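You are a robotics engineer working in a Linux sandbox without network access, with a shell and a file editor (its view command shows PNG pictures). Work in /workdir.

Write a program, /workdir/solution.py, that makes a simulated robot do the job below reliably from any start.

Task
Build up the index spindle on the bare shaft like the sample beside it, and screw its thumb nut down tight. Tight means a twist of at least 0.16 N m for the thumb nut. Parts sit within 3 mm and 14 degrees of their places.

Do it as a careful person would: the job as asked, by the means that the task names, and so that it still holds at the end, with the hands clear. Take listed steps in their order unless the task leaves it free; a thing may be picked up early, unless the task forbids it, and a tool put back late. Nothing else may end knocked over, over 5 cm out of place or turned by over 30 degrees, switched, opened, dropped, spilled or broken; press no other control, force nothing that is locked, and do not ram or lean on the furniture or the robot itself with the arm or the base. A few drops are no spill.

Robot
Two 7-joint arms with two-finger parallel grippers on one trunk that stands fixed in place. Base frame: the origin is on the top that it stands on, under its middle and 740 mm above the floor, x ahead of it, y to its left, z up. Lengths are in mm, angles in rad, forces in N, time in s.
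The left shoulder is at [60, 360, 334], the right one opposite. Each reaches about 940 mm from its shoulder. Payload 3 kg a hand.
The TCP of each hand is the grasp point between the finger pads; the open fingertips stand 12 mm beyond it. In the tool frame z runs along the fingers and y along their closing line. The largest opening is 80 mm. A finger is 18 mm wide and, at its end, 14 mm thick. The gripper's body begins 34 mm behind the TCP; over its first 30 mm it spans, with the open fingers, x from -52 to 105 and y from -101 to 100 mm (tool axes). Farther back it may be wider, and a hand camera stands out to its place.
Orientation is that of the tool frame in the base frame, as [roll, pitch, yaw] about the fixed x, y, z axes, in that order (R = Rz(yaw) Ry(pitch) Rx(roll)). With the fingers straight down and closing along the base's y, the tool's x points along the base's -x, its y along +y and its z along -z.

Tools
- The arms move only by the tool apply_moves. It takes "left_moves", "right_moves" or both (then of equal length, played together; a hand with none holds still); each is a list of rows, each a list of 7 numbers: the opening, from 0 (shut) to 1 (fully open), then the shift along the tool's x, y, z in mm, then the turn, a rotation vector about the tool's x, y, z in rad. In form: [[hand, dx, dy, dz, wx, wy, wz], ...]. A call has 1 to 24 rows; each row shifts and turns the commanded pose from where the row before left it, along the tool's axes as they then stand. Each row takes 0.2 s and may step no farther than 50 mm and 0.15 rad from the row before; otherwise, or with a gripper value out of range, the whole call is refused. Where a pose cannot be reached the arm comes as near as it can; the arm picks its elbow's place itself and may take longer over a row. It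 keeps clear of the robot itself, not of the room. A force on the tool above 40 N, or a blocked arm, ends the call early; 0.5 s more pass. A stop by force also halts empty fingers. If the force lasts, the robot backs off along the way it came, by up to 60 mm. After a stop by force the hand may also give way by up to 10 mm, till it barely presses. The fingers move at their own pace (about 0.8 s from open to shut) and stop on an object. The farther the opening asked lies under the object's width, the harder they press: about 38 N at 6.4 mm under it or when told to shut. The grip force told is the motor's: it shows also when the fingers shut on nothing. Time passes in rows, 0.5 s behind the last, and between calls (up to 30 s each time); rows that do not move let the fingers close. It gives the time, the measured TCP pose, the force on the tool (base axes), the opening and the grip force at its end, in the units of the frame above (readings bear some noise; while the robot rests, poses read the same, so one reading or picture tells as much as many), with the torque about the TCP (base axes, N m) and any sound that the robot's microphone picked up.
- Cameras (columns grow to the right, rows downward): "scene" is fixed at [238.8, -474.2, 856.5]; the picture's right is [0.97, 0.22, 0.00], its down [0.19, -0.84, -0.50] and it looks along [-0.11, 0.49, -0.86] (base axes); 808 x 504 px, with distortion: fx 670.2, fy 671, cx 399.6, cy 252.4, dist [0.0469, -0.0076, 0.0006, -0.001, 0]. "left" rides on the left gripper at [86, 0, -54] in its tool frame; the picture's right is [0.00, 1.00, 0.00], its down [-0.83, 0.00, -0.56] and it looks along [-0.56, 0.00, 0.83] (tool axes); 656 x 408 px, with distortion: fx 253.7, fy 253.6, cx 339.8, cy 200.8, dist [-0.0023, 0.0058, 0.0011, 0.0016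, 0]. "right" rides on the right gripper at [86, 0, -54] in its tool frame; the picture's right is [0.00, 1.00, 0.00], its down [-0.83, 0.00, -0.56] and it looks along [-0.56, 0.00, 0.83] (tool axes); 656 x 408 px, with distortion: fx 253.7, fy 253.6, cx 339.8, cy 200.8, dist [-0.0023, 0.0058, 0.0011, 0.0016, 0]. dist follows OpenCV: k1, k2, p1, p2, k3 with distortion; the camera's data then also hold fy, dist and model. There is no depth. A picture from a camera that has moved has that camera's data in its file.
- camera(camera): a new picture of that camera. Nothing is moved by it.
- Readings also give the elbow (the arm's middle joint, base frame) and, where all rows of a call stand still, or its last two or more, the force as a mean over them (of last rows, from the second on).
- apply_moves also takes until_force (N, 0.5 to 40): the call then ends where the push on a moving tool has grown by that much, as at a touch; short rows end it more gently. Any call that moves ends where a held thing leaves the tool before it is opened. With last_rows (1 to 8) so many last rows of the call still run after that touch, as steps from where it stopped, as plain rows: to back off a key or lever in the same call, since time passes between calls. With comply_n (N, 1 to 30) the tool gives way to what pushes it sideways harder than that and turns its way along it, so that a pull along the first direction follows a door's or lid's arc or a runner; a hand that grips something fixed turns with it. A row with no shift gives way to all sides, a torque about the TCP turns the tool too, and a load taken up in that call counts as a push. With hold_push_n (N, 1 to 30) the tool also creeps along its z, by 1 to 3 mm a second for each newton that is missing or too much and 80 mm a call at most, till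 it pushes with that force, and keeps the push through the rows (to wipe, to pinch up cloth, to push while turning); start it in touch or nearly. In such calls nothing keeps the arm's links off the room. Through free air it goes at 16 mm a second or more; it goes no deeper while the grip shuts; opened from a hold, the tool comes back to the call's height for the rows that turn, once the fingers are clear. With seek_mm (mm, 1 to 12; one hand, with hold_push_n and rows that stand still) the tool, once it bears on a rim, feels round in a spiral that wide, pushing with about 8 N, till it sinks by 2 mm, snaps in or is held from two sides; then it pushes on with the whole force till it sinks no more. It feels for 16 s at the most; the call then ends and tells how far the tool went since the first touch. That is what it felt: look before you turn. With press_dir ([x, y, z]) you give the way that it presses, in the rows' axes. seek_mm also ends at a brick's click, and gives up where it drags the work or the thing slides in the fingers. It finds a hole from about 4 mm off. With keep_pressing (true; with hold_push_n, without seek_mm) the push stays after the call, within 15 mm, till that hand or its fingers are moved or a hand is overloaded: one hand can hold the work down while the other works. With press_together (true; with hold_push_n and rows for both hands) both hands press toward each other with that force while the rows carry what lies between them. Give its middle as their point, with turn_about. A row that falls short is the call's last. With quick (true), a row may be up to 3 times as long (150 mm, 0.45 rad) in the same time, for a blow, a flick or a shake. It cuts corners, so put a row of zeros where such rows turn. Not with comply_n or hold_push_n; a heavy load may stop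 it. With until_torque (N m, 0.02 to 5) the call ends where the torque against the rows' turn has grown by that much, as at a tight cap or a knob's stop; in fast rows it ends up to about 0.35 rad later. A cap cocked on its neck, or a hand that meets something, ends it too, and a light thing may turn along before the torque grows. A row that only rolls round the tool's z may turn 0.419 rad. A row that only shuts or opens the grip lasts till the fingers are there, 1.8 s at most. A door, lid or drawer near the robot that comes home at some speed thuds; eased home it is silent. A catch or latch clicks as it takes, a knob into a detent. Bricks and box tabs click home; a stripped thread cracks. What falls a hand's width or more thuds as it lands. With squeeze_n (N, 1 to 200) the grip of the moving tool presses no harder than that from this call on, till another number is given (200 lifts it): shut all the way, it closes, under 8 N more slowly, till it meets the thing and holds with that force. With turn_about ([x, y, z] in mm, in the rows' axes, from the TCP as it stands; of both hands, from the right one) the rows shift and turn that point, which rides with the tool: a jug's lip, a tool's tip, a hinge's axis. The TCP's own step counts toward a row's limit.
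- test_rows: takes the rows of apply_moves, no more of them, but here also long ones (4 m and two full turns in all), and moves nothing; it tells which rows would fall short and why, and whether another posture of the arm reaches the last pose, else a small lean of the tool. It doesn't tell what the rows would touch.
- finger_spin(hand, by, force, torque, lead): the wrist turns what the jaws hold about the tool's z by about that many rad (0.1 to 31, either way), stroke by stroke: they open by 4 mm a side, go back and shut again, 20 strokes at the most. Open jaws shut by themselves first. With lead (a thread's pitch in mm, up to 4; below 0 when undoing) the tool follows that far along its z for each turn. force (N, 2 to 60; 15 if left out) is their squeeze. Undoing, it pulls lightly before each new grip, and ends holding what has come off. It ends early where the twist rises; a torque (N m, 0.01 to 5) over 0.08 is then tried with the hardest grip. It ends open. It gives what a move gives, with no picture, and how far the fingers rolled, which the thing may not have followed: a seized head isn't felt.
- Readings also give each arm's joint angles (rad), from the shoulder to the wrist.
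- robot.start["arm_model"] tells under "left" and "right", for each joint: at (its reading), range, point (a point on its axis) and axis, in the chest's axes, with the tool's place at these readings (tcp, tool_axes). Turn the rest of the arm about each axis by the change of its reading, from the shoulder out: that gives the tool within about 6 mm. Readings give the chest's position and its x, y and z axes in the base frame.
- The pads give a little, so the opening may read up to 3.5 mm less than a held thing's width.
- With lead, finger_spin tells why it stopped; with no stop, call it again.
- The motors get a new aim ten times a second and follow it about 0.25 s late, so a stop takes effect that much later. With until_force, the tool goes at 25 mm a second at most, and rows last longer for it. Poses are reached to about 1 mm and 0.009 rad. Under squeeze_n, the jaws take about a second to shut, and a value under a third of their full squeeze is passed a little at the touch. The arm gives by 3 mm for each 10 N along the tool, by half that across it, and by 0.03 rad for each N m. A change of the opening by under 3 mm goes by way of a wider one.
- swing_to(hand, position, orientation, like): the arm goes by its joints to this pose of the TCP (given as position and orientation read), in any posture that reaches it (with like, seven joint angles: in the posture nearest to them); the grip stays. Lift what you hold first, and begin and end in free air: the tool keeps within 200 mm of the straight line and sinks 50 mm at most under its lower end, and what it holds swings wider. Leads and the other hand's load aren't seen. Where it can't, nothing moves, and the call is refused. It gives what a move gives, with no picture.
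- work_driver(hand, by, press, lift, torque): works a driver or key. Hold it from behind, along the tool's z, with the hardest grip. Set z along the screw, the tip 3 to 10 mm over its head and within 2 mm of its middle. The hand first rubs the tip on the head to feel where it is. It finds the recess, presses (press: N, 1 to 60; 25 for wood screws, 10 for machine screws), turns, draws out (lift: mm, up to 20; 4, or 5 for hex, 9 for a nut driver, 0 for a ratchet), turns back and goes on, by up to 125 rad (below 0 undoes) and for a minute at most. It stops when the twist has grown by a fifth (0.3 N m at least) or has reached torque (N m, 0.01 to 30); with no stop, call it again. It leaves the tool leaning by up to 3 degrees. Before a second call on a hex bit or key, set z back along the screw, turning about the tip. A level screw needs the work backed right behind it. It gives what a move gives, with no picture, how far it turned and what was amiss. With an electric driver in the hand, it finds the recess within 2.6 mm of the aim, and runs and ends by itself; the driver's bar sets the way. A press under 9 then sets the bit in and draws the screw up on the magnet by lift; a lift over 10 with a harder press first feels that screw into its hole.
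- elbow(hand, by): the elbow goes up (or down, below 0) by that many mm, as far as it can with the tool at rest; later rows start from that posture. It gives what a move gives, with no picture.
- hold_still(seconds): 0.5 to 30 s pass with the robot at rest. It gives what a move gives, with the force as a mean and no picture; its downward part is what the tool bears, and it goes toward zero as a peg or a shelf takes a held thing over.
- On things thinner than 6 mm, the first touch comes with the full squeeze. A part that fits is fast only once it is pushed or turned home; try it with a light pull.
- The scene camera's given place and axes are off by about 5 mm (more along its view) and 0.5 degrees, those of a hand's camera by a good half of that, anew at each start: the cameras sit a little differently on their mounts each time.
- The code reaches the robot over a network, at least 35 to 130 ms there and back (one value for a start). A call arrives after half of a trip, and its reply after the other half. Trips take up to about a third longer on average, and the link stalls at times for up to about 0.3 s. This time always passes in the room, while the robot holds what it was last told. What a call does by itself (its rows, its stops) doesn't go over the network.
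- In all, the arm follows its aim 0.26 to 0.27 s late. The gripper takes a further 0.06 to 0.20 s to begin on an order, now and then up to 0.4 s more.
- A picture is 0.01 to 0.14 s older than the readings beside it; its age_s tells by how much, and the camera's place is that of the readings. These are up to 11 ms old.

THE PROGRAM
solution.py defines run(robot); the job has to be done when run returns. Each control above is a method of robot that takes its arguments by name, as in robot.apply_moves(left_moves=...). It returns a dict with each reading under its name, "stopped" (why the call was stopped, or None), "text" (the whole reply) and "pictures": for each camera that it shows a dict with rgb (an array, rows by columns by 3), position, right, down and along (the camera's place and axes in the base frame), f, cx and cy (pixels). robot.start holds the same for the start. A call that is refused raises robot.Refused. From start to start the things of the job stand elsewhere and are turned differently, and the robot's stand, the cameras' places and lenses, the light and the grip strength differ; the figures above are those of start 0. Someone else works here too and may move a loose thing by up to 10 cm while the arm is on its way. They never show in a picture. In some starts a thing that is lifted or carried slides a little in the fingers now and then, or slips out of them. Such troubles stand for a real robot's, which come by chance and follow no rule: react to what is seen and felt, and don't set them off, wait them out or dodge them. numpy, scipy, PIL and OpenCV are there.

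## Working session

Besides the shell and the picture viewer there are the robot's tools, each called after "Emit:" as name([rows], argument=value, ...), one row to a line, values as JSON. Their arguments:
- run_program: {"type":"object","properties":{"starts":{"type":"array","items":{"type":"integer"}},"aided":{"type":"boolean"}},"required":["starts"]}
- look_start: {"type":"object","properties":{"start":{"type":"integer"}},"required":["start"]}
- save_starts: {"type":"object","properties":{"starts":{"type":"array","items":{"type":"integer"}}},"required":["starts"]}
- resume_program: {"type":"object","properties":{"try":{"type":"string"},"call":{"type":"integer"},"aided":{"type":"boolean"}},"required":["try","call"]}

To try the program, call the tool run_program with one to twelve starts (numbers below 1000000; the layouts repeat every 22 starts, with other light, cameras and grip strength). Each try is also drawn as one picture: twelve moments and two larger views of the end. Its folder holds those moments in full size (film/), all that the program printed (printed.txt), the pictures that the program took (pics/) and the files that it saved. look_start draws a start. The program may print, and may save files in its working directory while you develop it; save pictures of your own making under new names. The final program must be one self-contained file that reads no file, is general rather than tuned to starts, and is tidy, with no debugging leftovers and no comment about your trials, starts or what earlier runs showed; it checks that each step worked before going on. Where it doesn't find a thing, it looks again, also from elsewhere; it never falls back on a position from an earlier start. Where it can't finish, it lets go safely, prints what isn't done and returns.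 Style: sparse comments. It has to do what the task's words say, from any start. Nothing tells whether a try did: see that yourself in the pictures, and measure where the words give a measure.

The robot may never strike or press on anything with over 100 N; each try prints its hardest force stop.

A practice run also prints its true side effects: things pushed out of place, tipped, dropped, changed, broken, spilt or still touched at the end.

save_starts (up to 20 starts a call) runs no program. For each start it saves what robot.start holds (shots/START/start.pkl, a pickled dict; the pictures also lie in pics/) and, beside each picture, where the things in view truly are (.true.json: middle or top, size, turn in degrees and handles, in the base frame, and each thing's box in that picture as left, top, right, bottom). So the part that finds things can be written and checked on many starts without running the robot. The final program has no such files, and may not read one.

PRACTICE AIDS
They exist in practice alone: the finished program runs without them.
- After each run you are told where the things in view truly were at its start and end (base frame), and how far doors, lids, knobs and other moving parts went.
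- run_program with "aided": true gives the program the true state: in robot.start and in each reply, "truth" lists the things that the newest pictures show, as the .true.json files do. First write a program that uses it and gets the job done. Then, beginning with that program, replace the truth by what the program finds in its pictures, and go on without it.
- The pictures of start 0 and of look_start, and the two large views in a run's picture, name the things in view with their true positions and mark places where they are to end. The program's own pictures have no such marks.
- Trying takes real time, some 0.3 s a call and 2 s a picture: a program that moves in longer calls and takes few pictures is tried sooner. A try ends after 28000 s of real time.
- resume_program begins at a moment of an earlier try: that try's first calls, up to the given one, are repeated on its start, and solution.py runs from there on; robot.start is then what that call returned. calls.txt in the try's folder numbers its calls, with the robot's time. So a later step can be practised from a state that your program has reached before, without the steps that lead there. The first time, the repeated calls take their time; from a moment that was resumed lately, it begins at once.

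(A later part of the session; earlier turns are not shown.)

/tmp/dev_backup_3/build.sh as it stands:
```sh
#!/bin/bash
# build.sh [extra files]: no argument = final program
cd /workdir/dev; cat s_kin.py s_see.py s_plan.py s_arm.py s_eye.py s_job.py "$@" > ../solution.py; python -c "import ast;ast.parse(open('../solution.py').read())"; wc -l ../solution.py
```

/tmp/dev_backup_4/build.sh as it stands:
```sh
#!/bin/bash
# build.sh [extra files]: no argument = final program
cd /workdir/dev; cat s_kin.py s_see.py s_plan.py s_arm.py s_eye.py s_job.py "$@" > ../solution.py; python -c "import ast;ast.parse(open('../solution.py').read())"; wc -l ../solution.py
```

```bash
cd /workdir/dev; cat s_arm.py s_eye.py
```

```text
# ---------------------------------------------------------------- moving

NEAR = 130.0


class Stuck(Exception):
    """The job can't go on."""


class Arms:
    """The robot's controls and its latest readings."""

    def __init__(self, robot, bench):
        self.robot, self.bench, self.readings = robot, bench, dict(robot.start)
        self.opening = {hand: 80.0 for hand in HANDS}
        self.hand = "right"  # the one at work

    def call(self, control, **arguments):
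        reply = getattr(self.robot, control)(**arguments)
        self.readings.update(reply)
        return reply

    def read(self, hand, name):
        return np.array(self.readings[f"{hand}_{name}"], float)

    def joints(self, hand):
        return self.read(hand, "joint angles")

    def pose(self, hand):
        return self.read(hand, "position"), Rotation.from_euler("xyz", self.read(hand, "orientation")).as_matrix()

    def miss(self, hand, pose):
        p, R = self.pose(hand)
        return np.linalg.norm(p - pose[0]) + 50 * np.linalg.norm(rotvec(R.T @ pose[1]))

    def rows(self, hand, poses):
        return [[self.opening[hand] / 80, *(A.T @ (b - a)).tolist(), *rotvec(A.T @ B).tolist()]
                for (a, A), (b, B) in zip(poses, poses[1:])]

    def can_follow(self, hand, poses):
        rows = self.rows(hand, [self.pose(hand)] + poses)
        return "fall short" not in self.robot.test_rows(**{f"{hand}_moves": rows})["text"]

    def move(self, hand, pose, step=25.0, **options):
        """Goes straight to the pose; false if it was stopped or fell short."""
        rows = self.rows(hand, trace([self.pose(hand), pose], step))
        for n in range(0, len(rows), 24):
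            if self.call("apply_moves", **{f"{hand}_moves": rows[n:n + 24]}, **options)["stopped"]:
                return False
        return self.miss(hand, pose) < 6

    def roll(self, hand, angle, step, sink=0.0, **options):
        """Goes forward by `sink` and then turns about the tool's z; false if it was stopped."""
        n, opening = int(np.ceil(abs(angle) / step)), self.opening[hand] / 80
        rows = [[opening, 0, 0, sink, 0, 0, 0]] * (sink > 0) + [[opening, 0, 0, 0, 0, 0, angle / n]] * n
        return not self.call("apply_moves", **{f"{hand}_moves": rows}, **options)["stopped"]

    def grip(self, hand, opening, squeeze=200, **options):
        self.opening[hand] = opening = float(min(opening, 80))
        self.call("apply_moves", **{f"{hand}_moves": [[opening / 80, 0, 0, 0, 0, 0, 0]] * 3}, squeeze_n=squeeze, **options)
        return self.read(hand, "grip_width")

    def swing(self, space, q):
        """Goes by the joints to a posture, or else straight to its pose if that way is free."""
        hand, now = space.hand, self.joints(space.hand)
        p, R = tool_pose(hand, q)
        try:
            stopped = self.call("swing_to", hand=hand, position=p.tolist(), like=q.tolist(),
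                                orientation=Rotation.from_matrix(R).as_euler("xyz").tolist())["stopped"]
        except self.robot.Refused:
            free = joint_distance(now, q) < NEAR or rate(space, [self.pose(hand), (p, R)], now[None])[2][0] > 0
            stopped = not (free and self.move(hand, (p, R)))
        return not stopped and joint_distance(self.joints(hand), q) < NEAR

    def space(self, hand):
        return Space(hand, self.joints(OTHER[hand]), self.bench.wall, self.bench.things(), self.opening[hand])

    def travel(self, hand, goal):
        """Brings an empty hand to a posture, or at least to its pose, round everything that is known."""
        space = self.space(hand)
        for stride, margin in ((500, 22), (250, 22), (250, 15), (120, 15)):
            path = plan_path(space, self.joints(hand), goal, self.bench.rng, margin)
            if path is None:
                continue
            stops = [q for a, b in zip(path, path[1:]) for q in np.linspace(a, b, int(joint_distance(a, b) / stride) + 2)[1:]]
            if all(self.swing(space, q) for q in stops) or self.miss(hand, tool_pose(hand, goal)) < 6:
                return True
        return False

    def make_way(self, hand):
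        """Parks the other arm, so that this one can work."""
        if not (is_parked(self.joints(OTHER[hand])) or self.travel(OTHER[hand], PARK)):
            raise Stuck(f"the {OTHER[hand]} arm didn't get out of the way")
        self.hand = hand

    def visit(self, hand, poses):
        """Brings an empty hand to that one of the poses which is near and roomy."""
        q = np.concatenate([plain_postures(hand, *pose) for pose in poses])
        room = self.bench.space(hand, self.opening[hand]).travel_room(q).min(1) if len(q) else np.empty(0)
        order = np.argsort(500 * twist(q) + joint_distance(q, self.joints(hand)) - 30 * np.minimum(room, 30))
        order = order[room[order] > 10]
        if len(order):
            self.make_way(hand)
        return any(self.travel(hand, q[k]) for k in order[:16:15])


# ---------------------------------------------------------------- looking

CLEAR = 0.58
AROUND = np.radians(np.arange(0, 360, 30))


def viewing_poses(x, y, distance, pitch, yaws=AROUND):
    """Tool poses from which the hand's camera looks at a point of the bench."""
    return [((x, y, 0) - R @ (CAMERA_AT + distance * CAMERA_ALONG), R) for R in (tool_axes(yaw, pitch) for yaw in yaws)]


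def colour_share(part, view, pose):
    pixels = view.pixels(part.cloud(pose))[None]
    return sample(view.shows(part.colour), pixels).sum() / (sample(view.free, pixels).sum() + 5)


def fit_of(part, views, pose, blur=0):
    return part.shape.score(views, pose[0][None], pose[1][None], blur)[0]


class Eyes:
    """Takes pictures with the hands' cameras and enters what they show in the model of the bench."""

    def __init__(self, arms, bench):
        self.arms, self.bench, self.mounts, self.calibrated = arms, bench, {}, set()

    def look(self, hand):
        self.arms.call("hold_still", seconds=0.5)
        picture, tool = self.arms.robot.camera(camera=hand)["pictures"][hand], self.arms.pose(hand)
        mount = self.mounts.setdefault(hand, Mount.given(picture, tool))
        return View(picture, mount, tool, self.arms.read(hand, "grip_width"))

    def look_from(self, hand, *choices):
        """A view from one pose of each choice that the hand gets to."""
        return [self.look(hand) for poses in choices if self.arms.visit(hand, poses)]

    def survey(self):
        """Finds the wall, the spindle, the sample and the parts in plain sight."""
        bench, views = self.bench, [self.look(hand) for hand in HANDS]
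        bench.wall = find_wall(views) or bench.wall
        for hand, pitch in (("right", 0.45), ("left", 0.25), ("right", 0.1)):
            views = self.look_from(hand, *(viewing_poses(210, y, 340, pitch) for y in (-170, 0, 190)))
            plates = find_plates(views) if views else []
            if len(plates) == 2:
                break
        else:
            raise Stuck("the spindle and its sample weren't found")
        bench.spindle, bench.sample = sorted(plates, key=lambda plate: sum(
            colour_share(part, view, part.seated(plate)) for part in bench.parts if part.colour != "grey" for view in views))
        views += self.calibrate(hand, views)
        bench.wall = find_wall(views) or bench.wall
        for yaws in (AROUND, AROUND[:6], AROUND[6:], AROUND[3:9]):
            views += self.look_from(hand, [pose for distance in (240, 300, 360) for pose in viewing_poses(*bench.sample[:2], distance, 0, yaws)])
            if self.read_sample(views):
                break
        else:
            raise Stuck("the sample's order couldn't be made out")
        for part in bench.parts:
            self.notice(part, views)

    def calibrate(self, hand, earlier=()):
        """Looks at the spindle's screws from all sides, which corrects both its place and the camera's mount."""
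        views = []
        self.arms.grip(hand, 80)
        for first in (0.0, 0.8, 0.4):
            views += self.look_from(hand, *([((*self.bench.spindle[:2], 0) + z * UP, tool_axes(first + n * np.pi / 2 + aside, pitch))
                                             for aside in (-0.5, 0, 0.5) for pitch in (0, 0.25)]
                                            for n, z in enumerate((150, 260, 150, 260))))
            place = adjust([*earlier, *views], self.bench.spindle, 9, self.mounts[hand])
            if place is not None:
                self.bench.move_spindle(place)
                self.calibrated.add(hand)
                return views
        raise Stuck("the screws of the spindle's base weren't seen well enough")

    def read_sample(self, views):
        """Puts the parts in the order in which they sit on the sample; false if that doesn't show clearly."""
        bench, (*sleeves, nut) = self.bench, self.bench.parts
        rough = next((plate for plate in find_plates(views) if np.linalg.norm(plate[:2] - bench.sample[:2]) < 40), bench.sample)
        place = adjust(views, rough, 5)
        bench.sample = rough if place is None else place

        def likeness(order):
            poses = [(part, part.seated(bench.sample)) for part in stack(order)]
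            return sum(fit_of(part, views, pose, 1) + 50 * sum(colour_share(part, view, pose) for view in views) for part, pose in poses)

        likenesses = {order: likeness(order) for order in permutations(sleeves)}
        second, best = sorted(likenesses, key=likenesses.get)[-2:]
        bench.parts = stack([*best, nut])
        return likenesses[best] > max(likenesses[second] + 80, 300)

    def check_spindle(self, view):
        """Corrects the spindle's place, also if it has been pushed; false if its screws don't show."""
        old = self.bench.spindle
        place = adjust([view], old, 4)
        if place is None:
            near = [plate for plate in find_plates([view]) if np.linalg.norm(plate[:2] - old[:2]) < 130]
            place = adjust([view], near[0], 4) if near else adjust([view], old, 12)
        if place is not None:
            self.bench.move_spindle(np.array([*place[:2], old[2] + wrap(2 * (place[2] - old[2])) / 2]))
        return place is not None

    def find_spindle(self, hand):
        """Looks at the spindle from farther off, till its place is known again."""
        for distance, pitch in product((260, 340), (0.45, 0.1)):
            if any(map(self.check_spindle, self.look_from(hand, viewing_poses(*self.bench.spindle[:2], distance, pitch)))):
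                return
        raise Stuck("the spindle is no longer in sight")

    def spots(self, part, view):
        mask = view.shows(part.colour) | view.free * (view.rgb.min(2) > 235)
        for cloud in self.bench.lookalikes(part):
            view.cover(mask, cloud)
        eye = view.camera()[0]
        return [spot for spot in spots_of(view, mask, part.shape.size) if spot[0] < self.bench.wall and eye[2] > 0.36 * np.linalg.norm(spot - eye)]

    def rested(self, part, view, pose):
        """The pose moved along the line of sight till the part rests on what is under it."""
        at, R = pose
        if abs(R[2, 2]) > 0.985:
            R = turned(np.cross(R[:, 2], np.sign(R[2, 2]) * UP)) @ R
        if part.reversible and R[2, 2] < 0:
            at, R = at + R[:, 2] * part.shape.height, R @ rot(0, np.pi)
        cloud, eye = part.cloud((at, R)), view.camera()[0]
        lowest = cloud[np.argmin(cloud[:, 2])]
        level = min(self.bench.levels(cloud.mean(0)), key=lambda z: abs(z - lowest[2]))
        return part.shape.refine([view], (at + (eye - at) * (level - lowest[2]) / (eye[2] - at[2]), R), UPRIGHT, (2, 1.5) + (1,) * 5)

    def recognise(self, part, view, spot, tipped):
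        """How clearly the part shows round the spot, and its pose."""
        search = partial(part.shape.search, [view], spot, self.bench.levels(spot), self.bench.rng)
        pose = search(False)
        if tipped:
            other = self.rested(part, view, search(True))
            doubt = 1.25 if 0.2 < other[1][2, 2] or -0.98 < other[1][2, 2] < -0.2 else 1.05
            pose = other if other[1][2, 2] < 0.99 and fit_of(part, [view], other) > doubt * fit_of(part, [view], pose) else pose
        return self.credit(part, view, pose), pose

    def confirm(self, part, view):
        """Like recognise, for a part that may still lie as it was last seen. A tipped one needn't show
        as clearly then, nor in its own colour, as its sides may mirror the mat."""
        at, R = part.pose
        pose = self.rested(part, view, part.shape.best([view], at[None], R[None], UPRIGHT if part.upright else ANY_WAY, 2, 1))
        if part.upright or abs(pose[1][:, 2] @ R[:, 2]) < 0.96:
            return self.credit(part, view, pose), pose
        return max(self.credit(part, view, pose) + 0.15, (CLEAR + 0.01) * (part.shape.clearness([view], pose) > 0.33)), pose

    def credit(self, part, view, pose):
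        likely = self.bench.has_room(part, pose) and colour_share(part, view, pose) > 0.15
        return likely * part.shape.clearness([view], pose)

    def notice(self, part, views, tipped=False):
        """Enters the part's pose if it lies loose in one of the views, upright or (with `tipped`) in any way."""
        found = [self.recognise(part, view, spot, tipped and np.linalg.norm(spot - view.camera()[0]) < 400)
                 for view in views for spot in self.spots(part, view)]
        as_before = [self.confirm(part, view) for view in views if part.pose and (tipped or not part.upright)]
        if any(clearness > CLEAR for clearness, _ in as_before):
            found = [sighting for sighting in found if np.linalg.norm(sighting[1][0] - part.pose[0]) < 50]
        clearness, pose = max(found + as_before, key=lambda sighting: sighting[0], default=(0, None))
        if clearness > CLEAR:
            part.pose = pose
        return clearness > CLEAR

    def notice_on_shaft(self, part, view):
        """Enters the part's pose if it shows on the shaft: snug on it, or else hanging loosely round the thread."""
        (x, y, flat), turns = self.bench.spindle, np.arange(0, 2 * np.pi, 0.2) if part.shape.keyed else [0.0]
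        z, turn = np.array(list(product(np.arange(part.seat - 3, TIP + 1), turns))).T
        at, R = (x, y, 0) + np.outer(z, UP), rot(2, flat + turn)
        clear, sunk = (CLEAR, 2) if part.colour == "grey" else (0.3, 4)  # the shaft's collar is grey too
        for spread in (np.diag([0, 0, 2, 0, 0, 0.1])[[2, 5]], np.diag([1, 1, 1, 0.1, 0.1, 0.1])):
            pose = part.shape.best([view], at, R, spread, 1, 4)
            near = np.linalg.norm(pose[0][:2] - (x, y)) < 5 and pose[0][2] > part.seat - sunk
            if near and part.shape.clearness([view], pose) > clear and colour_share(part, view, pose) > 0.25:
                part.pose = pose
                return True
        return False

    def inspect(self, part, hand):
        """Looks down on the spindle; true if the part is where it belongs."""
        view, part.pose = self.look(hand), None
        if not self.check_spindle(view):
            self.find_spindle(hand)
        return self.notice_on_shaft(part, view) and self.bench.is_home(part)

    def find(self, part, hand):
        """Looks for a part, first near the hand and then all over the bench."""
        bench, here = self.bench, self.arms.pose(hand)[0][:2]
        targets = sorted(product((40, 180, 320), (-270, -90, 90, 270)), key=lambda target: np.linalg.norm(target - here))
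        stations = [(here, 280, 0.45), (bench.spindle[:2], 230, 0.0)] + [(target, 260, 0.45) for target in targets]
        stations += [(target, 220, 0.0) for target in targets + [(320, -420), (320, 420)]]
        for target, distance, pitch in stations:
            for looking in (hand, OTHER[hand]):
                views = self.look_from(looking, viewing_poses(*target, distance, pitch))
                if views:
                    hand = looking
                    break
            if any(self.notice(part, [view], True) or self.notice_on_shaft(part, view) for view in views):
                return
        raise Stuck(f"the {part.name} wasn't found")

    def in_grip(self, part, view):
        """The pose in the tool's frame of a part that has just been gripped where it lay."""
        known, seen = (relative(view.tool, pose) for pose in (part.pose, part.shape.refine([view], part.pose, UPRIGHT)))
        at, R = seen if abs(seen[0][0] - known[0][0]) > 3 else known
        return at - (0, (at + R[:, 2] * part.shape.height / 2)[1], 0), R

    def in_hand(self, part, view, held):
        """How the part sits in the fingers by now: only turned a little, unless it has clearly slid."""
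        before = compose(view.tool, held)
        freedoms = np.array([[*4 * UP, 0, 0, 0], [0, 0, 0, *0.06 * view.tool[1][:, 1]], [0, 0, 0, *0.06 * before[1][:, 2]]])
        now = part.shape.refine([view], before, freedoms, (4, 3, 3, 2, 2, 1.5, 1.2, 1, 1, 1, 1))
        turn = rotvec(before[1].T @ now[1])
        if abs(now[0][2] - before[0][2]) + 20 * np.hypot(*turn[:2]) > 2.5:
            return relative(view.tool, now)
        return held[0], held[1] @ rot(2, turn[2])
```

```bash
cd /workdir/dev; cat t_plan.py; cat d_log.py; ./build.sh d_log.py
```

```text
import sys, time, json, pickle, glob
for f in ('s_kin', 's_see', 's_plan'): exec(open(f + '.py').read())
np.set_printoptions(suppress=True, precision=2, linewidth=200)
def layout(s):
    T = {}
    for f in glob.glob(f'../shots/{s}/**/*.true.json', recursive=True):
        j = json.load(open(f))
        for t in (j if isinstance(j, list) else j['things']): T[t['name'].split()[-1]] = t
    b = Bench(448.); by = T['base']['centre'][1] if 'base' in T else None
    if by is None or len(T) < 6: return None
    b.spindle = np.array([155, by, np.pi]); b.sample = np.array([255, by + 260, np.pi])
    for p in b.parts:
        t = T[p.name.split()[-1]]; c = np.array(t['centre'], float); a = np.radians(t['yaw'] - 90); c[2] = 0
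        if p.name == 'flag': c[:2] += 8 * np.array([np.cos(a), np.sin(a)])
        p.pose = c, rot(2, a)
    return b
def show(p, plan, t):
    return '%s %s %s m%.0f p%.2f%s %.0fs' % (p.name[:4], p.pose[0][:2].round(), plan.hand[0], plan.merit, np.arcsin(plan.grasp.axes[2, 0]), '' if plan.goal == SHAFT else ' ST', time.time() - t) if plan else '%s %s NONE' % (p.name, p.pose[0][:2])
if __name__ == '__main__':
  for s in map(int, sys.argv[1:]):
    b = layout(s) or layout(s + 22)
    if b is None: print(s, 'incomplete'); continue
    J = {h: PARK.copy() for h in HANDS}; out = []
    for p in b.parts:
        for k in range(3):
            t = time.time(); plan = b.plan(p, J); out.append(show(p, plan, t))
            if plan is None: break
            J = {h: PARK.copy() for h in HANDS}; J[plan.hand] = plan.joints
            if plan.goal == SHAFT: break
            p.pose = compose(plan.down, plan.grasp.held(p)); p.set_downs += 1
        p.pose = np.array([*b.spindle[:2], p.seat]), rot(2, np.pi)
    print(s, ' | '.join(out), flush=True)


# ================= dev logging (not in the final program)
import pickle, time, traceback, sys
np.set_printoptions(suppress=True, precision=1, linewidth=200)
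DEV = dict(T={}, n=0, job=None, tag='', seen=set(), trace=[])
def log(*a): print('%.0f' % DEV['job'].arms.readings['time_s'], *a)
def note(*a): DEV['trace'].append(' '.join(map(str, ('%.1f' % DEV['job'].arms.readings['time_s'],) + a))); open('trace.txt', 'a').write(DEV['trace'][-1] + '\n')
def truth(part):
    t = DEV['T'].get(part.name.split()[-1])
    if not t: return None
    c = np.array(t['centre'], float); a = np.radians(t['yaw'] - 90)
    if t['tilt'] < 8:
        if part.name == 'flag': c[:2] += 8 * np.array([np.cos(a), np.sin(a)])
        c[2] -= round(part.shape.height) / 2
    return c, a, t['tilt']
def versus(part, pose):
    t = truth(part)
    if pose is None: return 'None' + ('' if t is None else ' true %s t%d' % (t[0], t[2]))
    s = '%s t%.0f y%.0f' % (pose[0], np.degrees(np.arccos(np.clip(pose[1][2, 2], -1, 1))), np.degrees(np.arctan2(pose[1][1, 0], pose[1][0, 0])))
    return s if t is None else s + ' err %s y%.0f T%d' % (pose[0] - t[0], part.shape.keyed * np.degrees(wrap(np.arctan2(pose[1][1, 0], pose[1][0, 0]) - t[1])), t[2])
def patch(cls, name):
    def deco(f):
        old = getattr(cls, name); setattr(cls, name, lambda self, *a, **k: f(lambda: old(self, *a, **k), self, *a, **k))
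    return deco
class Spy:
    def __init__(self, robot): self.r, self.start, self.Refused = robot, robot.start, robot.Refused
    def __getattr__(self, name):
        def f(**k):
            try: o = getattr(self.r, name)(**k)
            except self.r.Refused as e: note('REFUSED', name, str(e)[:300]); raise
            for t in o.get('truth', []): DEV['T'][t['name'].split()[-1]] = t
            if name == 'camera': DEV['pic'] = o['pictures'][k['camera']]; DEV['seen'] = {t['name'].split()[-1] for t in o.get('truth', [])}
            if name == 'test_rows' and 'fall short' in o['text']: note('TEST', o['text'][-400:])
            if o.get('stopped') or o.get('sound'): note(name, 'stopped:', o.get('stopped'), 'sound:', o.get('sound'))
            return o
        return f
@patch(Eyes, 'look')
def _(go, self, hand):
    v = go(); p = dict(DEV['pic']); p['rgb'] = cv2.imencode('.png', p['rgb'])[1]; b = self.bench
    f = sys._getframe(); names = []
    while f: names.append(f.f_code.co_name); f = f.f_back
    tag = next(n for n in names[1:] if n in ('calibrate', 'survey', 'find', 'approach', 'take', 'set_down', 'inspect', 'deliver', 'tighten', 'experiment'))
    pickle.dump(dict(pic=p, cam=hand, T=dict(DEV['T']), seen=DEV['seen'], mount=(v.mount.position, v.mount.axes, v.mount.error), spindle=b.spindle, sample=b.sample, wall=b.wall, part=DEV['tag'],
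                     parts={q.name: (q.pose, q.fitted) for q in b.parts}, st={k: x for k, x in self.arms.readings.items() if k not in ('pictures', 'arm_model')}), open('p%03d_%s_%s.pkl' % (DEV['n'], DEV['tag'], tag), 'wb'))
    note('look', DEV['n'], tag, hand, v.tool[0]); DEV['n'] += 1
    return v
@patch(Eyes, 'survey')
def _(go, self):
    go(); b = self.bench; log('survey', b.spindle[:2], '%.1f' % np.degrees(b.spindle[2]), b.sample[:2], b.wall, ''.join(p.name[0] for p in b.parts), 'missing', [p.name for p in b.parts if p.pose is None])
    for p in b.parts: note(' ', p.name, versus(p, p.pose))
@patch(Eyes, 'read_sample')
def _(go, self, views):
    r = go()
    if not r: log(' SAMPLE UNCLEAR', self.bench.sample, len(views))
    return r
@patch(Eyes, 'calibrate')
def _(go, self, hand, *a):
    r = go(); note('cal', hand, len(r), self.bench.spindle[:2].round(2).tolist(), self.mounts[hand].error * [1, 1, 1, 1e3, 1e3, 1e3]); return r
@patch(Eyes, 'recognise')
def _(go, self, part, view, spot, tipped):
    r = go()
    if tipped: note('   rec', part.name, '%.2f' % r[0], versus(part, r[1]))
    return r
@patch(Eyes, 'notice')
def _(go, self, part, views, tipped=False):
    old = part.pose; r = go()
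    if tipped: note('  notice', part.name, r, versus(part, part.pose))
    if r and old and np.linalg.norm(old[0] - part.pose[0]) > 10 and (tipped or DEV['tag']) and sys._getframe(2).f_code.co_name != 'set_down': log(' moved', part.name, old[0], versus(part, part.pose))
    return r
@patch(Eyes, 'notice_on_shaft')
def _(go, self, part, view):
    r = go(); note('  on shaft', part.name, r, versus(part, part.pose), '%.2f' % part.shape.clearness([view], part.pose) if r else '')
    if r and not self.bench.is_home(part): log(' HIGH', versus(part, part.pose))
    return r
@patch(Eyes, 'check_spindle')
def _(go, self, view):
    r = go(); b = self.bench.spindle; note('  spindle', r, len(screw_pixels(view, b, 3)), b[:2].round(2).tolist(), '%.1f' % np.degrees(b[2]), DEV['T'].get('base', {}).get('centre'), DEV['T'].get('base', {}).get('yaw')); return r
@patch(Eyes, 'find')
def _(go, self, part, hand):
    n = DEV['n']
    try: go()
    finally: log(' FIND', part.name, DEV['n'] - n, 'views', versus(part, part.pose))
@patch(Eyes, 'in_hand')
def _(go, self, part, view, held):
    r = go(); note('  in hand', versus(part, compose(view.tool, r)))
    if r[0] is not held[0]: log(' slid', r[0] - held[0], versus(part, compose(view.tool, r)))
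    return r
@patch(Bench, 'plan')
def _(go, self, part, joints):
    t = time.process_time(); p = go()
    note('plan', part.name, versus(part, part.pose), p and '%s m%.0f p%.2f %s' % (p.hand, p.merit, np.arcsin(p.grasp.axes[2, 0]), type(p.grasp).__name__ + ' ' + ('aside', 'stage', 'direct')[p.goal]), '%.0fs' % (time.process_time() - t))
    if p and isinstance(p.grasp, Rake): log(' RAKE', versus(part, part.pose), p.hand, round(p.merit, 1))
    if p is None: log(' NO PLAN', versus(part, part.pose))
    return p
@patch(Part, 'rule_out')
def _(go, self, plan):
    f = sys._getframe(2); log(' RULED OUT', self.name, f.f_code.co_name, f.f_lineno, DEV['job'].arms.readings['stopped']); return go()
@patch(Arms, 'travel')
def _(go, self, hand, goal):
    r = go()
    if not r: log(' TRAVEL FAILED', hand, self.joints(hand).round(2).tolist(), goal.round(2).tolist())
    return r
@patch(Job, 'fit')
def _(go, self, part):
    DEV['tag'] = part.name.split()[-1]; go(); note('FITTED', part.name, versus(part, part.pose))
@patch(Job, 'way_for')
def _(go, self, part, plan):
    r = go(); note(' way', r and [p[0].round().tolist() for p in r]); return r
@patch(Job, 'take')
def _(go, self, part, plan):
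    r = go(); a = self.arms; note(' take', r and versus(part, compose(a.pose(plan.hand), r)), 'w', a.read(plan.hand, 'grip_width')); return r
@patch(Job, 'carry')
def _(go, self, hand, pose, step=20., **k):
    try: r = go()
    except Slipped: log(' SLIPPED at', self.arms.pose(hand)[0], self.arms.read(hand, 'grip_width')); raise
    if k or not r: note('   carry', r, k, self.arms.pose(hand)[0], 'short', self.arms.pose(hand)[0] - pose[0], 'F', self.arms.read(hand, 'ft_force'), self.arms.read(hand, 'torque').round(2).tolist())
    DEV['tries'] = DEV.get('tries', 0) + (step == 1.2)
    return r
@patch(Job, 'thread')
def _(go, self, part, hand, held):
    DEV['tries'] = 0; r = go()
    if DEV['tries'] > 1 or not r: log(' thread', part.name, r, 'tries', DEV['tries'])
    return r
@patch(Job, 'start_nut')
def _(go, self, part, hand, held):
    DEV['tries'] = 0; DEV['seeks'] = 0; r = go()
    if DEV['seeks'] or not r: log(' start nut', r, 'tries', DEV['tries'], 'seeks', DEV['seeks'])
    return r
@patch(Job, 'pull_tight')
def _(go, self, hand, nut):
    DEV['tw'] = []; r = go(); log(' twists', r, DEV['tw'][2:], 'grip', self.arms.read(hand, 'finger_force')); return r
@patch(Job, 'set_down')
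def _(go, self, part, plan, held, down):
    was = part.upright; go(); (note if was and part.pose and part.upright else log)(' set down', part.name, versus(part, part.pose))
@patch(Arms, 'call')
def _(go, self, control, **k):
    o = go()
    DEV['seeks'] = DEV.get('seeks', 0) + ('seek_mm' in k); DEV.setdefault('tw', []).append(round(float(self.read(self.hand, 'torque')[2]), 2))
    if control == 'finger_spin': note(' spin', self.pose(k['hand'])[0], o.get('fingers rolled'), o.get('strokes'), self.joints(k['hand']).round(2).tolist(), self.read(k['hand'], 'torque').round(3).tolist(), o['text'].split('chest axes')[-1][70:400].replace('\n', ' | '))
    return o
@patch(Arms, 'roll')
def _(go, self, hand, angle, step, sink=0., **k):
    r = go()
    if angle > 1 or not r: note('  roll', r, self.pose(hand)[0], 'yaw %.2f' % yaw_of(self.pose(hand)[1]), self.joints(hand).round(2).tolist(), self.read(hand, 'ft_force'), self.read(hand, 'torque').round(2).tolist(), self.read(hand, 'grip_width'), self.read(hand, 'finger_force'))
    DEV['strokes'] = DEV.get('strokes', 0) + (angle > 1); return r
@patch(Job, 'spin')
def _(go, self, hand, nut):
    DEV['strokes'] = 0; r = go(); log(' spin', hand, r, DEV['strokes'], 'strokes', self.arms.read(hand, 'torque')[2].round(2)); return r
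@patch(Eyes, 'find_spindle')
def _(go, self, hand):
    log(' FIND SPINDLE'); go(); log(' spindle at', self.bench.spindle)
@patch(Job, 'tighten')
def _(go, self, nut):
    go(); log('TIGHT', versus(nut, nut.pose))
@patch(Job, '__init__')
def _(go, self, robot):
    go(); DEV['job'] = self
plain_run = run
def run(robot):
    try: plain_run(Spy(robot))
    except Exception: traceback.print_exc(file=sys.stdout)
1867 ../solution.py
```

```bash
cd /workdir/dev; cat s_see.py
```

```text
# ---------------------------------------------------------------- pictures

FINGER_OUTLINE = ([(0, 12.5), (15, 12.5), (15, -6), (0, -6)], [(15, 12.5), (4, -6), (11, -27), (28, -27)],
                  [(0, -26), (28, -26), (28, -40), (0, -40)])
COLOURS = {"mat": (0, 0, 0), "grey": (0.26, 0.12, 0.04), "black": (0.24, 0.22, -0.1), "brown": (0.45, 0.03, -0.14),
           "red": (0.9, 0.11, -0.06), "yellow": (0.38, -0.45, 0), "blue": (-0.11, 0.5, -0.04)}


@dataclass
class Mount:
    """A camera's place and axes (right, down, along) on what carries it, with the correction found for them."""
    position: np.ndarray
    axes: np.ndarray
    error: np.ndarray

    @classmethod
    def given(cls, picture, tool):
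        axes = Rotation.from_matrix(np.stack([picture[k] for k in ("right", "down", "along")], 1)).as_matrix()
        return cls(*relative(tool, (picture["position"], axes)), np.zeros(6))


class View:
    """A picture without distortion. For a hand's camera, `opening` tells where the fingers block the sight."""

    def __init__(self, picture, mount, tool, opening=None):
        self.mount, self.tool, self.edge_maps = mount, tool, {}
        self.K = np.array([[picture["f"], 0, picture["cx"]], [0, picture["fy"], picture["cy"]], [0, 0, 1]], float)
        size = picture["rgb"].shape[1::-1]
        source = cv2.initUndistortRectifyMap(self.K, np.array(picture["dist"], float), None, self.K, size, cv2.CV_32FC2)[0]
        self.rgb = cv2.remap(picture["rgb"].astype(np.float32), source, None, cv2.INTER_CUBIC, borderMode=cv2.BORDER_REPLICATE)
        self.free = ((source > 1) & (source < np.subtract(size, 2))).all(2).astype(np.uint8)
        if opening is not None:
            pieces = [[(x, side * (opening / 2 + y), z) for x in (-10, 10) for y, z in outline]
                      for side in (-1, 1) for outline in FINGER_OUTLINE]
            for corners in pieces + [list(product((-18, 18), (-100, 100), (-33, -60)))]:
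                self.cover(self.free, tool[0] + corners @ tool[1].T)
            self.free = cv2.erode(self.free, np.ones((5, 5)))

    def camera(self):
        given = compose(self.tool, (self.mount.position, self.mount.axes))
        return compose(given, (self.mount.error[:3], turned(self.mount.error[3:])))

    def pixels(self, points):
        p, R = self.camera()
        seen = (points - p) @ (self.K @ R.T).T
        return seen[..., :2] / np.maximum(seen[..., 2:], 1)

    def at_level(self, pixels, z):
        """Where the lines of sight through the pixels come down to the height z."""
        p, R = self.camera()
        rays = np.concatenate([pixels, np.ones_like(pixels[..., :1])], -1) @ (R @ np.linalg.inv(self.K)).T
        return p + rays * ((z - p[2]) / np.minimum(rays[..., 2], -1e-3))[..., None]

    def cover(self, image, points):
        """Blacks out what the convex hull of the points hides."""
        p, R = self.camera()
        corners = np.clip(self.pixels(points[(points - p) @ R[:, 2] > 5]), -1e4, 1e4).round().astype(np.int32)
        if len(corners):
            cv2.fillConvexPoly(image, cv2.convexHull(corners), 0)

    @cached_property
    def colours(self):
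        """For each pixel the number of its colour in COLOURS, judged against the green mat."""
        light = np.log(cv2.GaussianBlur(self.rgb, (0, 0), 0.8).clip(0) + 8)
        tone = np.dstack([light[..., 0] - light[..., 1], light[..., 2] - light[..., 1], 0.12 * light[..., 1]])
        green = (tone[..., 0] < -0.15) & (abs(tone[..., 1] + 0.13) < 0.15)
        tone -= np.median(tone[green], 0) if green.sum() > 500 else (-0.27, -0.13, 0.56)
        return np.argmin([((tone - colour) ** 2).sum(2) for colour in COLOURS.values()], 0)

    def shows(self, colour):
        return (self.colours == list(COLOURS).index(colour)) * self.free

    def edge_match(self, pixels, normals, blur):
        """How clearly edges with these normals show at the pixels (about 1 if they do), and if the sight is free."""
        if blur not in self.edge_maps:
            grey = self.rgb.mean(2, keepdims=True)
            smooth = cv2.GaussianBlur(grey + 2 * (self.rgb - grey), (0, 0), 0.6)
            gx, gy = (cv2.Scharr(smooth, -1, dx, 1 - dx) for dx in (1, 0))
            power = (gx * gx + gy * gy).sum(2)
            level = cv2.GaussianBlur(power, (0, 0), 2.5) + 12 * np.median(power)
            field = np.dstack([(gx * gx - gy * gy).sum(2), 2 * (gx * gy).sum(2)]) * (self.free / level / 2)[..., None]
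            field = cv2.GaussianBlur(field, (0, 0), blur) * np.hypot(1, blur) if blur else field
            self.edge_maps[blur] = np.dstack([field, self.free]).astype(np.float32)
        c, s, free = np.moveaxis(sample(self.edge_maps[blur], pixels), -1, 0)
        x, y = normals[..., 0], normals[..., 1]
        return np.clip((x * x - y * y) * c + 2 * x * y * s, -0.2, 1.5) * free, free


def sample(image, pixels):
    pixels = np.clip(pixels, -9, 9999).astype(np.float32)
    return cv2.remap(image, pixels, None, cv2.INTER_LINEAR)


# ---------------------------------------------------------------- shapes

UPRIGHT = np.diag([3, 3, 0, 0, 0, 0.3])[[0, 1, 5]]
ANY_WAY = np.diag([3, 3, 1.5, 0.25, 0.25, 0.3])


def ring(radius, z, angles):
    return np.stack([radius * np.cos(angles), radius * np.sin(angles), z + 0 * angles], -1)


def surface(solids, step, rise):
    """Points on the faces and the sides of round solids."""
    rings = [(radius, z, spread) for r, low, high, spread in solids for radius in np.arange(r, 7, -step)
             for z in np.linspace(low, high, 1 + int(np.ceil((high - low) / rise)) if radius == r else 2)]
    return np.vstack([ring(r, z, np.pi + np.linspace(-spread, spread, int(2 * spread * r / step) + 2)) for r, z, spread in rings])


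class Shape:
    """The edges of a part made of round solids (radius, bottom, top, half angle); the bore's flat faces along x."""

    def __init__(self, solids, bore, flat=None, slots=None, waist=0.0):
        self.pieces, self.solids, self.keyed = [], solids, flat is not None
        self.height = max(solid[2] for solid in solids)
        for r, low, high, spread in solids:
            angles = np.pi + np.linspace(-spread, spread, int(spread * (6 + r / 5)) + 1)
            out = ring(1, 0, (angles[1:] + angles[:-1]) / 2)
            for z, face in ((high, UP), (low, -UP)):
                if not any(wider > r and a <= z <= b and whole == np.pi for wider, a, b, whole in solids):
                    self.add(ring(r, z, angles), face, out)
                for side in (-1, 1) if spread < np.pi else ():
                    angle = np.pi + side * spread
                    self.add(ring(np.linspace(solids[0][0], r, 6), z, np.full(6, angle)), face, side * ring(1, 0, angle + np.pi / 2))
        for z, face in ((self.height, UP), (0, -UP)):
            corner = np.arccos((flat or bore) / bore)
            hole = ring(bore, z, np.linspace(corner, 2 * np.pi - corner, 17))
            self.add(np.vstack([hole, np.linspace(hole[-1], hole[0], 7)[1:]]) if flat else hole, face, face)
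            for angle, side in product(np.arange(8) * np.pi / 4 if slots else (), (-1, 1)):
                self.add(np.array([[x, side * slots[2], min(z, solids[1][2])] for x in slots[:2]]) @ rot(2, angle).T, face, face)
        self.points, self.steps, self.first, self.second = map(np.concatenate, zip(*self.pieces))
        self.flanks = np.array([(r - waist, low + t * (high - low), side, (high - low) / 4) for r, low, high, _ in solids
                                for t in (0.2, 0.4, 0.6, 0.8) for side in (-1, 1) if high - low > 3]).T
        self.steps = np.vstack([self.steps, np.outer(self.flanks[3], UP)])
        self.middle, self.size = (self.points.min(0) + self.points.max(0)) / 2, np.ptp(self.points[:, 0]) / 2
        self.cloud, self.skin = surface(solids, 4, 20), surface(solids, 1.2, 1.2)

    def add(self, line, first, second):
        """An edge between two faces with these normals."""
        steps = np.diff(line, axis=0)
        self.pieces.append((line[1:] - steps / 2, steps, first + 0 * steps, second + 0 * steps))

    def seen_from(self, eye):
        """For many eyes, the points of the edges and of the flanks' outlines, and which of them show."""
        r, z, side, _ = self.flanks
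        away, way = np.hypot(eye[:, :1], eye[:, 1:2]), np.arctan2(eye[:, 1:2], eye[:, :1])
        flanks = ring(r, z, way + side * np.arccos(r / np.maximum(away, r)))
        points = np.hstack([np.broadcast_to(self.points, (len(eye), *self.points.shape)), flanks])
        first, second = (eye @ normal.T > (self.points * normal).sum(1) for normal in (self.first, self.second))
        shown = np.hstack([first | second, away > r])
        (px, py, pz), (x, y, z) = np.moveaxis(points, -1, 0), np.moveaxis(eye[:, None] - points, -1, 0)
        nearest = -(px * x + py * y) / (x * x + y * y + 1e-6)
        for r, low, high, spread in self.solids if len(self.solids) > 1 else ():
            a, b = (low + 0.1 - pz) / (z + 1e-6), (high - 0.1 - pz) / (z + 1e-6)
            enter, leave = np.maximum(np.minimum(a, b), 0), np.maximum(a, b)
            t = np.clip(nearest, enter, leave)
            distance = np.hypot(px + t * x, py + t * y)
            shown &= (leave < 0) | (distance > r - 0.3) | (-px - t * x < np.cos(spread) * distance)
        return points, shown

    def outline(self, view, at, R):
        """For many poses, the edges' pixels, their normals in the picture and their lengths (mm) where they show."""
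        eye, axes = view.camera()
        points, shown = self.seen_from(np.einsum("ni,nij->nj", eye - at, R))
        to_picture = (view.K @ axes.T @ R).transpose(0, 2, 1)
        seen = points @ to_picture + ((at - eye) @ axes @ view.K.T)[:, None]
        pixels, steps = seen[..., :2] / np.maximum(seen[..., 2:], 1), self.steps @ to_picture
        dx, dy = np.moveaxis(steps[..., :2] - pixels * steps[..., 2:], -1, 0) / view.K[0, 0]
        length = np.hypot(dx, dy) + 1e-6
        return pixels, np.stack([dy / length, -dx / length], -1), length * shown

    def evidence(self, views, at, R, blur=0):
        """For many poses, the length of the edges in sight and how much of it the pictures bear out."""
        total = 0
        for view in views:
            pixels, normals, length = self.outline(view, at, R)
            match, free = view.edge_match(pixels, normals, blur)
            total += (np.array([free, match]) * length).sum(-1)
        return total

    def score(self, views, at, R, blur=0):
        length, found = self.evidence(views, at, R, blur)
        return found - 0.3 * length

    def clearness(self, views, pose):
        length, found = self.evidence(views, pose[0][None], pose[1][None])[:, 0]
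        return found / (length + 20)

    def moved(self, pose, by):
        R = turned(by[..., 3:]) @ pose[1]
        return pose[0] + by[..., :3] + (pose[1] - R) @ self.middle, R

    def refine(self, views, pose, spread, reaches=(3, 2, 1.5, 1.2, 1, 1, 1, 1)):
        """Draws the edges to those in the pictures. `spread` has a likely shift and turn for each freedom."""
        x, trials = np.zeros(len(spread)), 0.01 * np.eye(len(spread) + 1, len(spread), -1)
        for reach in reaches:
            stiffness, pull, offsets = np.eye(len(x)), -x, reach * np.linspace(-2.5, 2.5, 21)
            for view in views:
                pixels, normals, length = self.outline(view, *self.moved(pose, (x + trials) @ spread))
                slope = ((pixels[1:] - pixels[0]) * normals[0]).sum(-1) / 0.01
                match = view.edge_match(pixels[0] + offsets[:, None, None] * normals[0], normals[0], 0)[0]
                odds = np.maximum(match, 0) ** 3 * np.exp(-0.5 * (offsets[:, None] / reach) ** 2)
                sure = odds.max(0) / (odds.max(0) + 0.1)
                weighted = slope * length[0] * sure / reach ** 2
                stiffness += weighted @ slope.T
                pull += weighted @ (offsets @ odds / (odds.sum(0) + 1e-9))
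            x = x + np.linalg.solve(stiffness, pull)
        return self.moved(pose, x @ spread)

    def best(self, views, at, R, spread, blur, count):
        """Refines the most promising of many poses and gives the best."""
        chunks = np.array_split(np.arange(len(at)), len(at) // 400 + 1)
        scores = np.concatenate([self.score(views, at[k], R[k], blur) for k in chunks])
        poses = []
        for _ in range(count):
            k = np.argmax(scores)
            poses.append(self.refine(views, (at[k], R[k]), spread, (1.5 * blur, blur, 0.7 * blur + 0.3, 1.2, 1, 1)))
            scores[(np.linalg.norm(at - at[k], axis=1) < 3) & ((R * R[k]).sum(1)[:, 0 if self.keyed else 2::2].min(1) > 0.97)] -= 1e3
        best = poses[np.argmax(self.score(views, *map(np.array, zip(*poses))))]
        return self.refine(views, self.best_turn(views, self.refine(views, best, spread)), spread, (1,) * 8)

    def best_turn(self, views, pose):
        """The pose turned about the part's own axis so that the flat of the bore fits best."""
        R = pose[1] @ rot(2, np.radians(np.arange(0, 360 if self.keyed else 1, 1.5)))
        scores = self.score(views, np.tile(pose[0], (len(R), 1)), R)
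        return pose[0], R[np.argmax(ndimage.gaussian_filter1d(scores, 2, mode="wrap"))]

    def search(self, views, spot, levels, rng, tipped):
        """The pose of a part that shows round the spot and rests on one of the levels, upright or in any way."""
        n = 5000 if tipped else 700
        tilt = np.where(rng.random(n) < 0.5, rng.choice([np.pi / 2, np.pi], n), np.arccos(rng.uniform(-1, 1, n))) * tipped
        R = rot(2, rng.uniform(0, 2 * np.pi, n)) @ rot(1, tilt) @ rot(2, rng.uniform(0, 2 * np.pi, n))
        height = rng.choice(levels, n) - (R[:, 2] @ (self.points - self.middle).T).min(1)
        eye = views[0].camera()[0]
        middle = eye + np.outer((height - eye[2]) / (spot[2] - eye[2]), spot - eye) + rng.normal(size=(n, 3)) * (3, 3, 0)
        blur = np.clip(round(2 * views[0].K[0, 0] / np.linalg.norm(spot - eye)), 1, 4)
        return self.best(views, middle - R @ self.middle, R, ANY_WAY if tipped else UPRIGHT, blur, 30 if tipped else 8)


# ---------------------------------------------------------------- finding things

SCREWS = np.array([(x, y, 23.2) for x in (-28, 28) for y in (-38, 38)])


def grid(low, high, z, step):
    x, y = np.mgrid[low[0]:high[0] + step / 2:step, low[1]:high[1] + step / 2:step]
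    return np.dstack([x, y, np.full_like(x, z)])


def bench_grid(z, step):
    return grid((-100.0, -520.0), (520.0, 520.0), z, step)


def placed(points, place):
    return points @ rot(2, place[2]).T + (*place[:2], 0)


def screw_likeness(view, points):
    """How much each point of a level grid looks like a bright screw head on a black plate."""
    step, pixels = points[1, 0, 0] - points[0, 0, 0], view.pixels(points)
    r = step * np.hypot(*np.mgrid[-int(6 / step):int(6 / step) + 1, -int(6 / step):int(6 / step) + 1])
    grey = np.pad(sample(view.rgb.mean(2), pixels), len(r) // 2, "edge")
    likeness = cv2.matchTemplate(grey, np.exp(-((r - 2) / 1.4) ** 2).astype(np.float32), cv2.TM_CCOEFF_NORMED)
    black = cv2.blur(sample(view.shows("black").astype(np.float32), pixels), (int(16 / step) | 1,) * 2)
    return likeness * (black > 0.5) * (cv2.blur(sample(view.shows("grey").astype(np.float32), pixels), r.shape) > 0.03)


def find_plates(views):
    """The places (x, y, turn) of the black base plates, known by their screws."""
    points = bench_grid(SCREWS[0, 2], 1.0)
    seen = np.max([screw_likeness(view, points) for view in views], 0)
    seen = cv2.GaussianBlur(cv2.dilate((seen > 0.7).astype(np.float32), np.ones((5, 5))), (0, 0), 2)
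    turns = np.pi + np.radians(np.arange(-90, 90, 2))
    votes = np.array([sum(np.roll(seen, -corner.round().astype(int)[:2], (0, 1)) for corner in placed(SCREWS, (0, 0, turn)))[::2, ::2]
                      for turn in turns])
    plates = []
    while votes.max() > 2.1:
        k, i, j = np.unravel_index(votes.argmax(), votes.shape)
        plates.append(np.array([*points[2 * i, 2 * j, :2], turns[k]]))
        votes[:, np.linalg.norm(points[::2, ::2, :2] - plates[-1][:2], axis=2) < 80] = 0
    return plates


def screw_pixels(view, plate, reach):
    """The numbers and the pixels of those screws of a plate that show within `reach` mm of where they are expected."""
    found = []
    for n, screw in enumerate(placed(SCREWS, plate)):
        points = grid(screw - reach - 8, screw + reach + 8, screw[2], 0.4)
        likeness, points = screw_likeness(view, points)[20:-20, 20:-20], points[20:-20, 20:-20]
        peak = np.linalg.norm(points - points.reshape(-1, 3)[likeness.argmax()], axis=2) < 2
        if likeness.max() > 0.75:
            weight = peak * np.maximum(likeness - 0.9 * likeness.max(), 0)
            found.append((n, view.pixels((points * weight[..., None]).sum((0, 1)) / weight.sum())))
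    return found


def adjust(views, plate, reach, mount=None):
    """The plate's place by its screws in the views; with a mount, that is corrected too. None if too few show."""
    sightings = [(view, n, pixel) for view in views for n, pixel in screw_pixels(view, plate, reach)]
    if len(sightings) < (10 if mount else 2):
        return None
    likely = np.array([3, 3, 0.05, 2, 2, 4, 0.005, 0.005, 0.005])[:9 if mount else 3]

    def misses(x):
        if mount:
            mount.error = x[3:] * likely[3:]
        screws = placed(SCREWS, plate + x[:3] * likely[:3])
        return np.concatenate([view.pixels(screws[n]) - pixel for view, n, pixel in sightings] + [0.15 * x])

    x = least_squares(misses, np.zeros(len(likely)), loss="soft_l1", f_scale=0.3).x
    return plate + x[:3] * likely[:3] if np.median(abs(misses(x))) < 0.6 else None


def find_wall(views):
    """How far ahead the mat ends, if that is seen."""
    points = bench_grid(0.0, 2.0)
    mat, wall = (sum(sample(view.shows(colour), view.pixels(points)).sum(1) for view in views) for colour in ("mat", "grey"))
    ends = np.flatnonzero((mat[:-4] > 60) & (mat[4:] < 0.1 * mat[:-4]) & (wall[4:] > 60))
    return points[ends[-1] + 1, 0, 0] if len(ends) else None


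def spots_of(view, mask, radius):
    """The middles of the patches of about this radius (mm) in the mask, as points a little above the bench."""
    points = bench_grid(9.0, 2.0)
    flat = sample(mask.astype(np.float32), view.pixels(points))
    patch = cv2.GaussianBlur(flat, (0, 0), 0.3 * radius) - cv2.GaussianBlur(flat, (0, 0), 0.7 * radius)
    peaks = (patch == ndimage.maximum_filter(patch, int(radius))) & (patch > 0.15)
    return points[peaks][np.argsort(-patch[peaks])[:4]]
```

```bash
cd /workdir/dev; export OMP_NUM_THREADS=1; (timeout 560 python t_plan.py 0 1 2 3 4 5 6 7 8 9 10 > /tmp/tp_a.txt 2>&1 &) ; timeout 560 python t_plan.py 11 12 13 14 15 16 17 18 19 20 21 > /tmp/tp_b.txt 2>&1; sleep 5; cat /tmp/tp_a.txt /tmp/tp_b.txt | cut -c1-330
```

```text
0 pull [  57. -216.] l m6 p-0.25 ST 8s | pull [282.  -1.] l m19 p0.00 0s | disc [ 145. -199.] l m19 p0.00 0s | spac [285. 166.] r m19 p0.00 5s | flag [ 99. 205.] r m10 p0.00 2s | thum [199. 137.] r m19 p0.00 0s
1 pull [235.  69.] l m19 p0.25 13s | disc [347. -16.] l m19 p0.00 0s | spac [ 187. -174.] l m19 p0.00 0s | flag [152. 211.] r m19 p0.00 2s | thum [ 130. -229.] l m17 p-0.25 ST 7s | thum [281.  -1.] l m18 p0.00 5s
2 pull [ 221. -146.] l m18 p0.25 14s | disc [269.  90.] l m20 p0.25 10s | spac [144. 191.] r m20 p0.00 1s | flag [193. 181.] r m19 p0.00 1s | thum [290. -41.] r m19 p0.00 0s
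3 pull [ 221. -138.] l m20 p0.00 ST 19s | pull [282. -40.] r m20 p0.25 23s | disc [ 178. -212.] l m19 p0.00 ST 8s | disc [282. -40.] r m20 p0.25 23s | spac [174. 244.] r m20 p-0.25 ST 4s | spac [280. -40.] r m19 p0.00 0s | flag [ 45. 153.] r m13 p0.25 ST 17s | flag [281. -41.] r m19 p0.00 3s | thum [313.  43.] r m20 p0.00 0s
4 pull [162. 201.] r m20 p0.00 2s | disc [ 157. -146.] l m17 p0.25 13s | spac [119. -11.] r m20 p0.25 3s | flag [261. 127.] r m20 p0.25 11s | thum [320. -44.] r m17 p0.00 7s
5 pull [310. -59.] l m19 p0.00 7s | disc [ 112. -129.] l m19 p0.00 1s | spac [162. 255.] l m11 p0.85 ST 15s | spac [322. -37.] l m19 p0.00 1s | flag [  4. 186.] r m11 p0.90 ST 56s | flag [281.   1.] r m19 p0.00 2s | thum [  30. -165.] l m10 p0.25 5s
6 pull [128. -78.] r m18 p0.25 7s | disc [261.   2.] r m20 p0.25 9s | spac [ 15. 212.] r m11 p0.68 ST 20s | spac [282.   3.] r m19 p0.00 2s | flag [ 70. 216.] r m15 p-0.45 ST 7s | flag [324.  42.] r m20 p0.00 0s | thum [  54. -192.] l m10 p0.00 ST 17s | thum [242. -40.] r m19 p0.00 12s
7 pull [ 241. -227.] l m19 p0.00 5s | disc [298.  21.] l m18 p0.00 4s | spac [227. 143.] r m19 p0.00 5s | flag [ 54. 160.] r m9 p0.25 4s | thum [136. 115.] r m18 p0.00 1s
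8 pull [  94. -120.] l m20 p0.25 3s | disc [  73. -214.] l m12 p-0.25 ST 13s | disc [281. -81.] l m18 p0.25 11s | spac [124. 149.] r m19 p0.00 1s | flag [271.  21.] r m18 p0.00 1s | thum [ 190. -197.] l m18 p0.00 5s
9 pull [128. 197.] r m19 p0.00 1s | disc [ 104. -209.] l m20 p-0.25 ST 5s | disc [260. -99.] l m16 p0.00 4s | spac [245. 150.] r m19 p0.00 4s | flag [258.  39.] r m18 p0.00 1s | thum [302. -20.] r m18 p0.00 3s
10 pull [179. -30.] r m18 p0.00 4s | disc [  41. -167.] l m18 p0.50 ST 20s | disc [ 322. -123.] r m20 p0.25 15s | spac [341.  83.] r m20 p0.00 2s | flag [ 74. 202.] r m6 p0.00 2s | thum [297.  23.] r m20 p0.00 0s
11 pull [ 199. -199.] l m17 p0.00 3s | disc [312.  61.] l m17 p0.25 14s | spac [295. -28.] l m19 p0.00 0s | flag [153. 207.] r m19 p0.00 2s | thum [ 253. -221.] l m18 p0.00 8s
12 pull [ 257. -207.] l m18 p0.25 13s | disc [  85. -165.] l m15 p0.00 3s | spac [285.  70.] l m19 p0.00 5s | flag [107. 134.] r m14 p0.00 5s | thum [250.  17.] r m18 p0.00 1s
13 pull [  58. -102.] l m11 p0.25 4s | disc [ 201. -258.] l m20 p0.25 ST 5s | disc [300. -21.] r m18 p0.00 12s | spac [177. -93.] l m19 p0.00 2s | flag [182. 131.] r m20 p0.25 8s | thum [275.  60.] r m18 p0.00 6s
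14 pull [ 36. 140.] r m18 p-0.45 ST 27s | pull [281.   3.] r m19 p0.25 12s | disc [ 283. -147.] l m18 p0.25 21s | spac [ 55. 204.] r m12 p-0.11 ST 20s | spac [281.  -0.] r m19 p0.00 1s | flag [223. 182.] r m20 p0.00 0s | thum [ 193. -103.] r m19 p0.25 10s
15 pull [ 248. -106.] r m18 p0.25 21s | disc [ 202. -258.] l m20 p0.25 ST 7s | disc [243. -60.] r m18 p0.00 5s | spac [ -2. 205.] l m7 p0.85 ST 43s | spac [322. -58.] r m15 p0.00 27s | flag [165. 203.] r m20 p0.00 1s | thum [283.  14.] r m20 p0.00 0s
16 pull [ 180. -204.] l m19 p0.00 1s | disc [ 342. -143.] l m17 p0.00 3s | spac [231.  89.] r m19 p0.00 3s | flag [205. 164.] r m18 p0.00 1s | thum [  96. -143.] l m19 p0.25 8s
17 pull [  57. -124.] l m17 p-0.25 ST 14s | pull [ 281. -141.] r m20 p0.25 14s | disc [251. -34.] r m20 p0.25 14s | spac [ 87. 197.] r m19 p0.00 0s | flag [180. 201.] r m20 p0.00 1s | thum [ 228. -213.] l m18 p0.25 22s
18 incomplete
19 pull [ 22. 126.] r m20 p0.50 ST 14s | pull [322. -43.] r m18 p0.00 4s | disc [112. -46.] r m18 p0.25 1s | spac [258.  17.] r m20 p0.00 0s | flag [201. -41.] r m16 p0.00 3s | thum [  69. -213.] l m14 p-0.25 ST 7s | thum [282.  -1.] r m19 p0.00 10s
20 pull [ 120. -210.] l m20 p-0.25 ST 6s | pull [321.  21.] r m20 p0.00 5s | disc [179. -86.] r m20 p0.25 9s | spac [68. 67.] r m9 p-0.22 ST 20s | spac [ 217. -101.] r m20 p0.25 16s | flag [241.   3.] r m19 p0.00 0s | thum [158. 218.] r m20 p0.00 0s
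21 pull [292.  65.] r m20 p0.00 5s | disc [191. -25.] r m15 p0.00 6s | spac [ 56. 228.] r m12 p-0.45 ST 8s | spac [323.  42.] r m19 p0.00 0s | flag [302. 201.] r m20 p0.00 0s | thum [ 114. -182.] l m15 p0.25 6s
```

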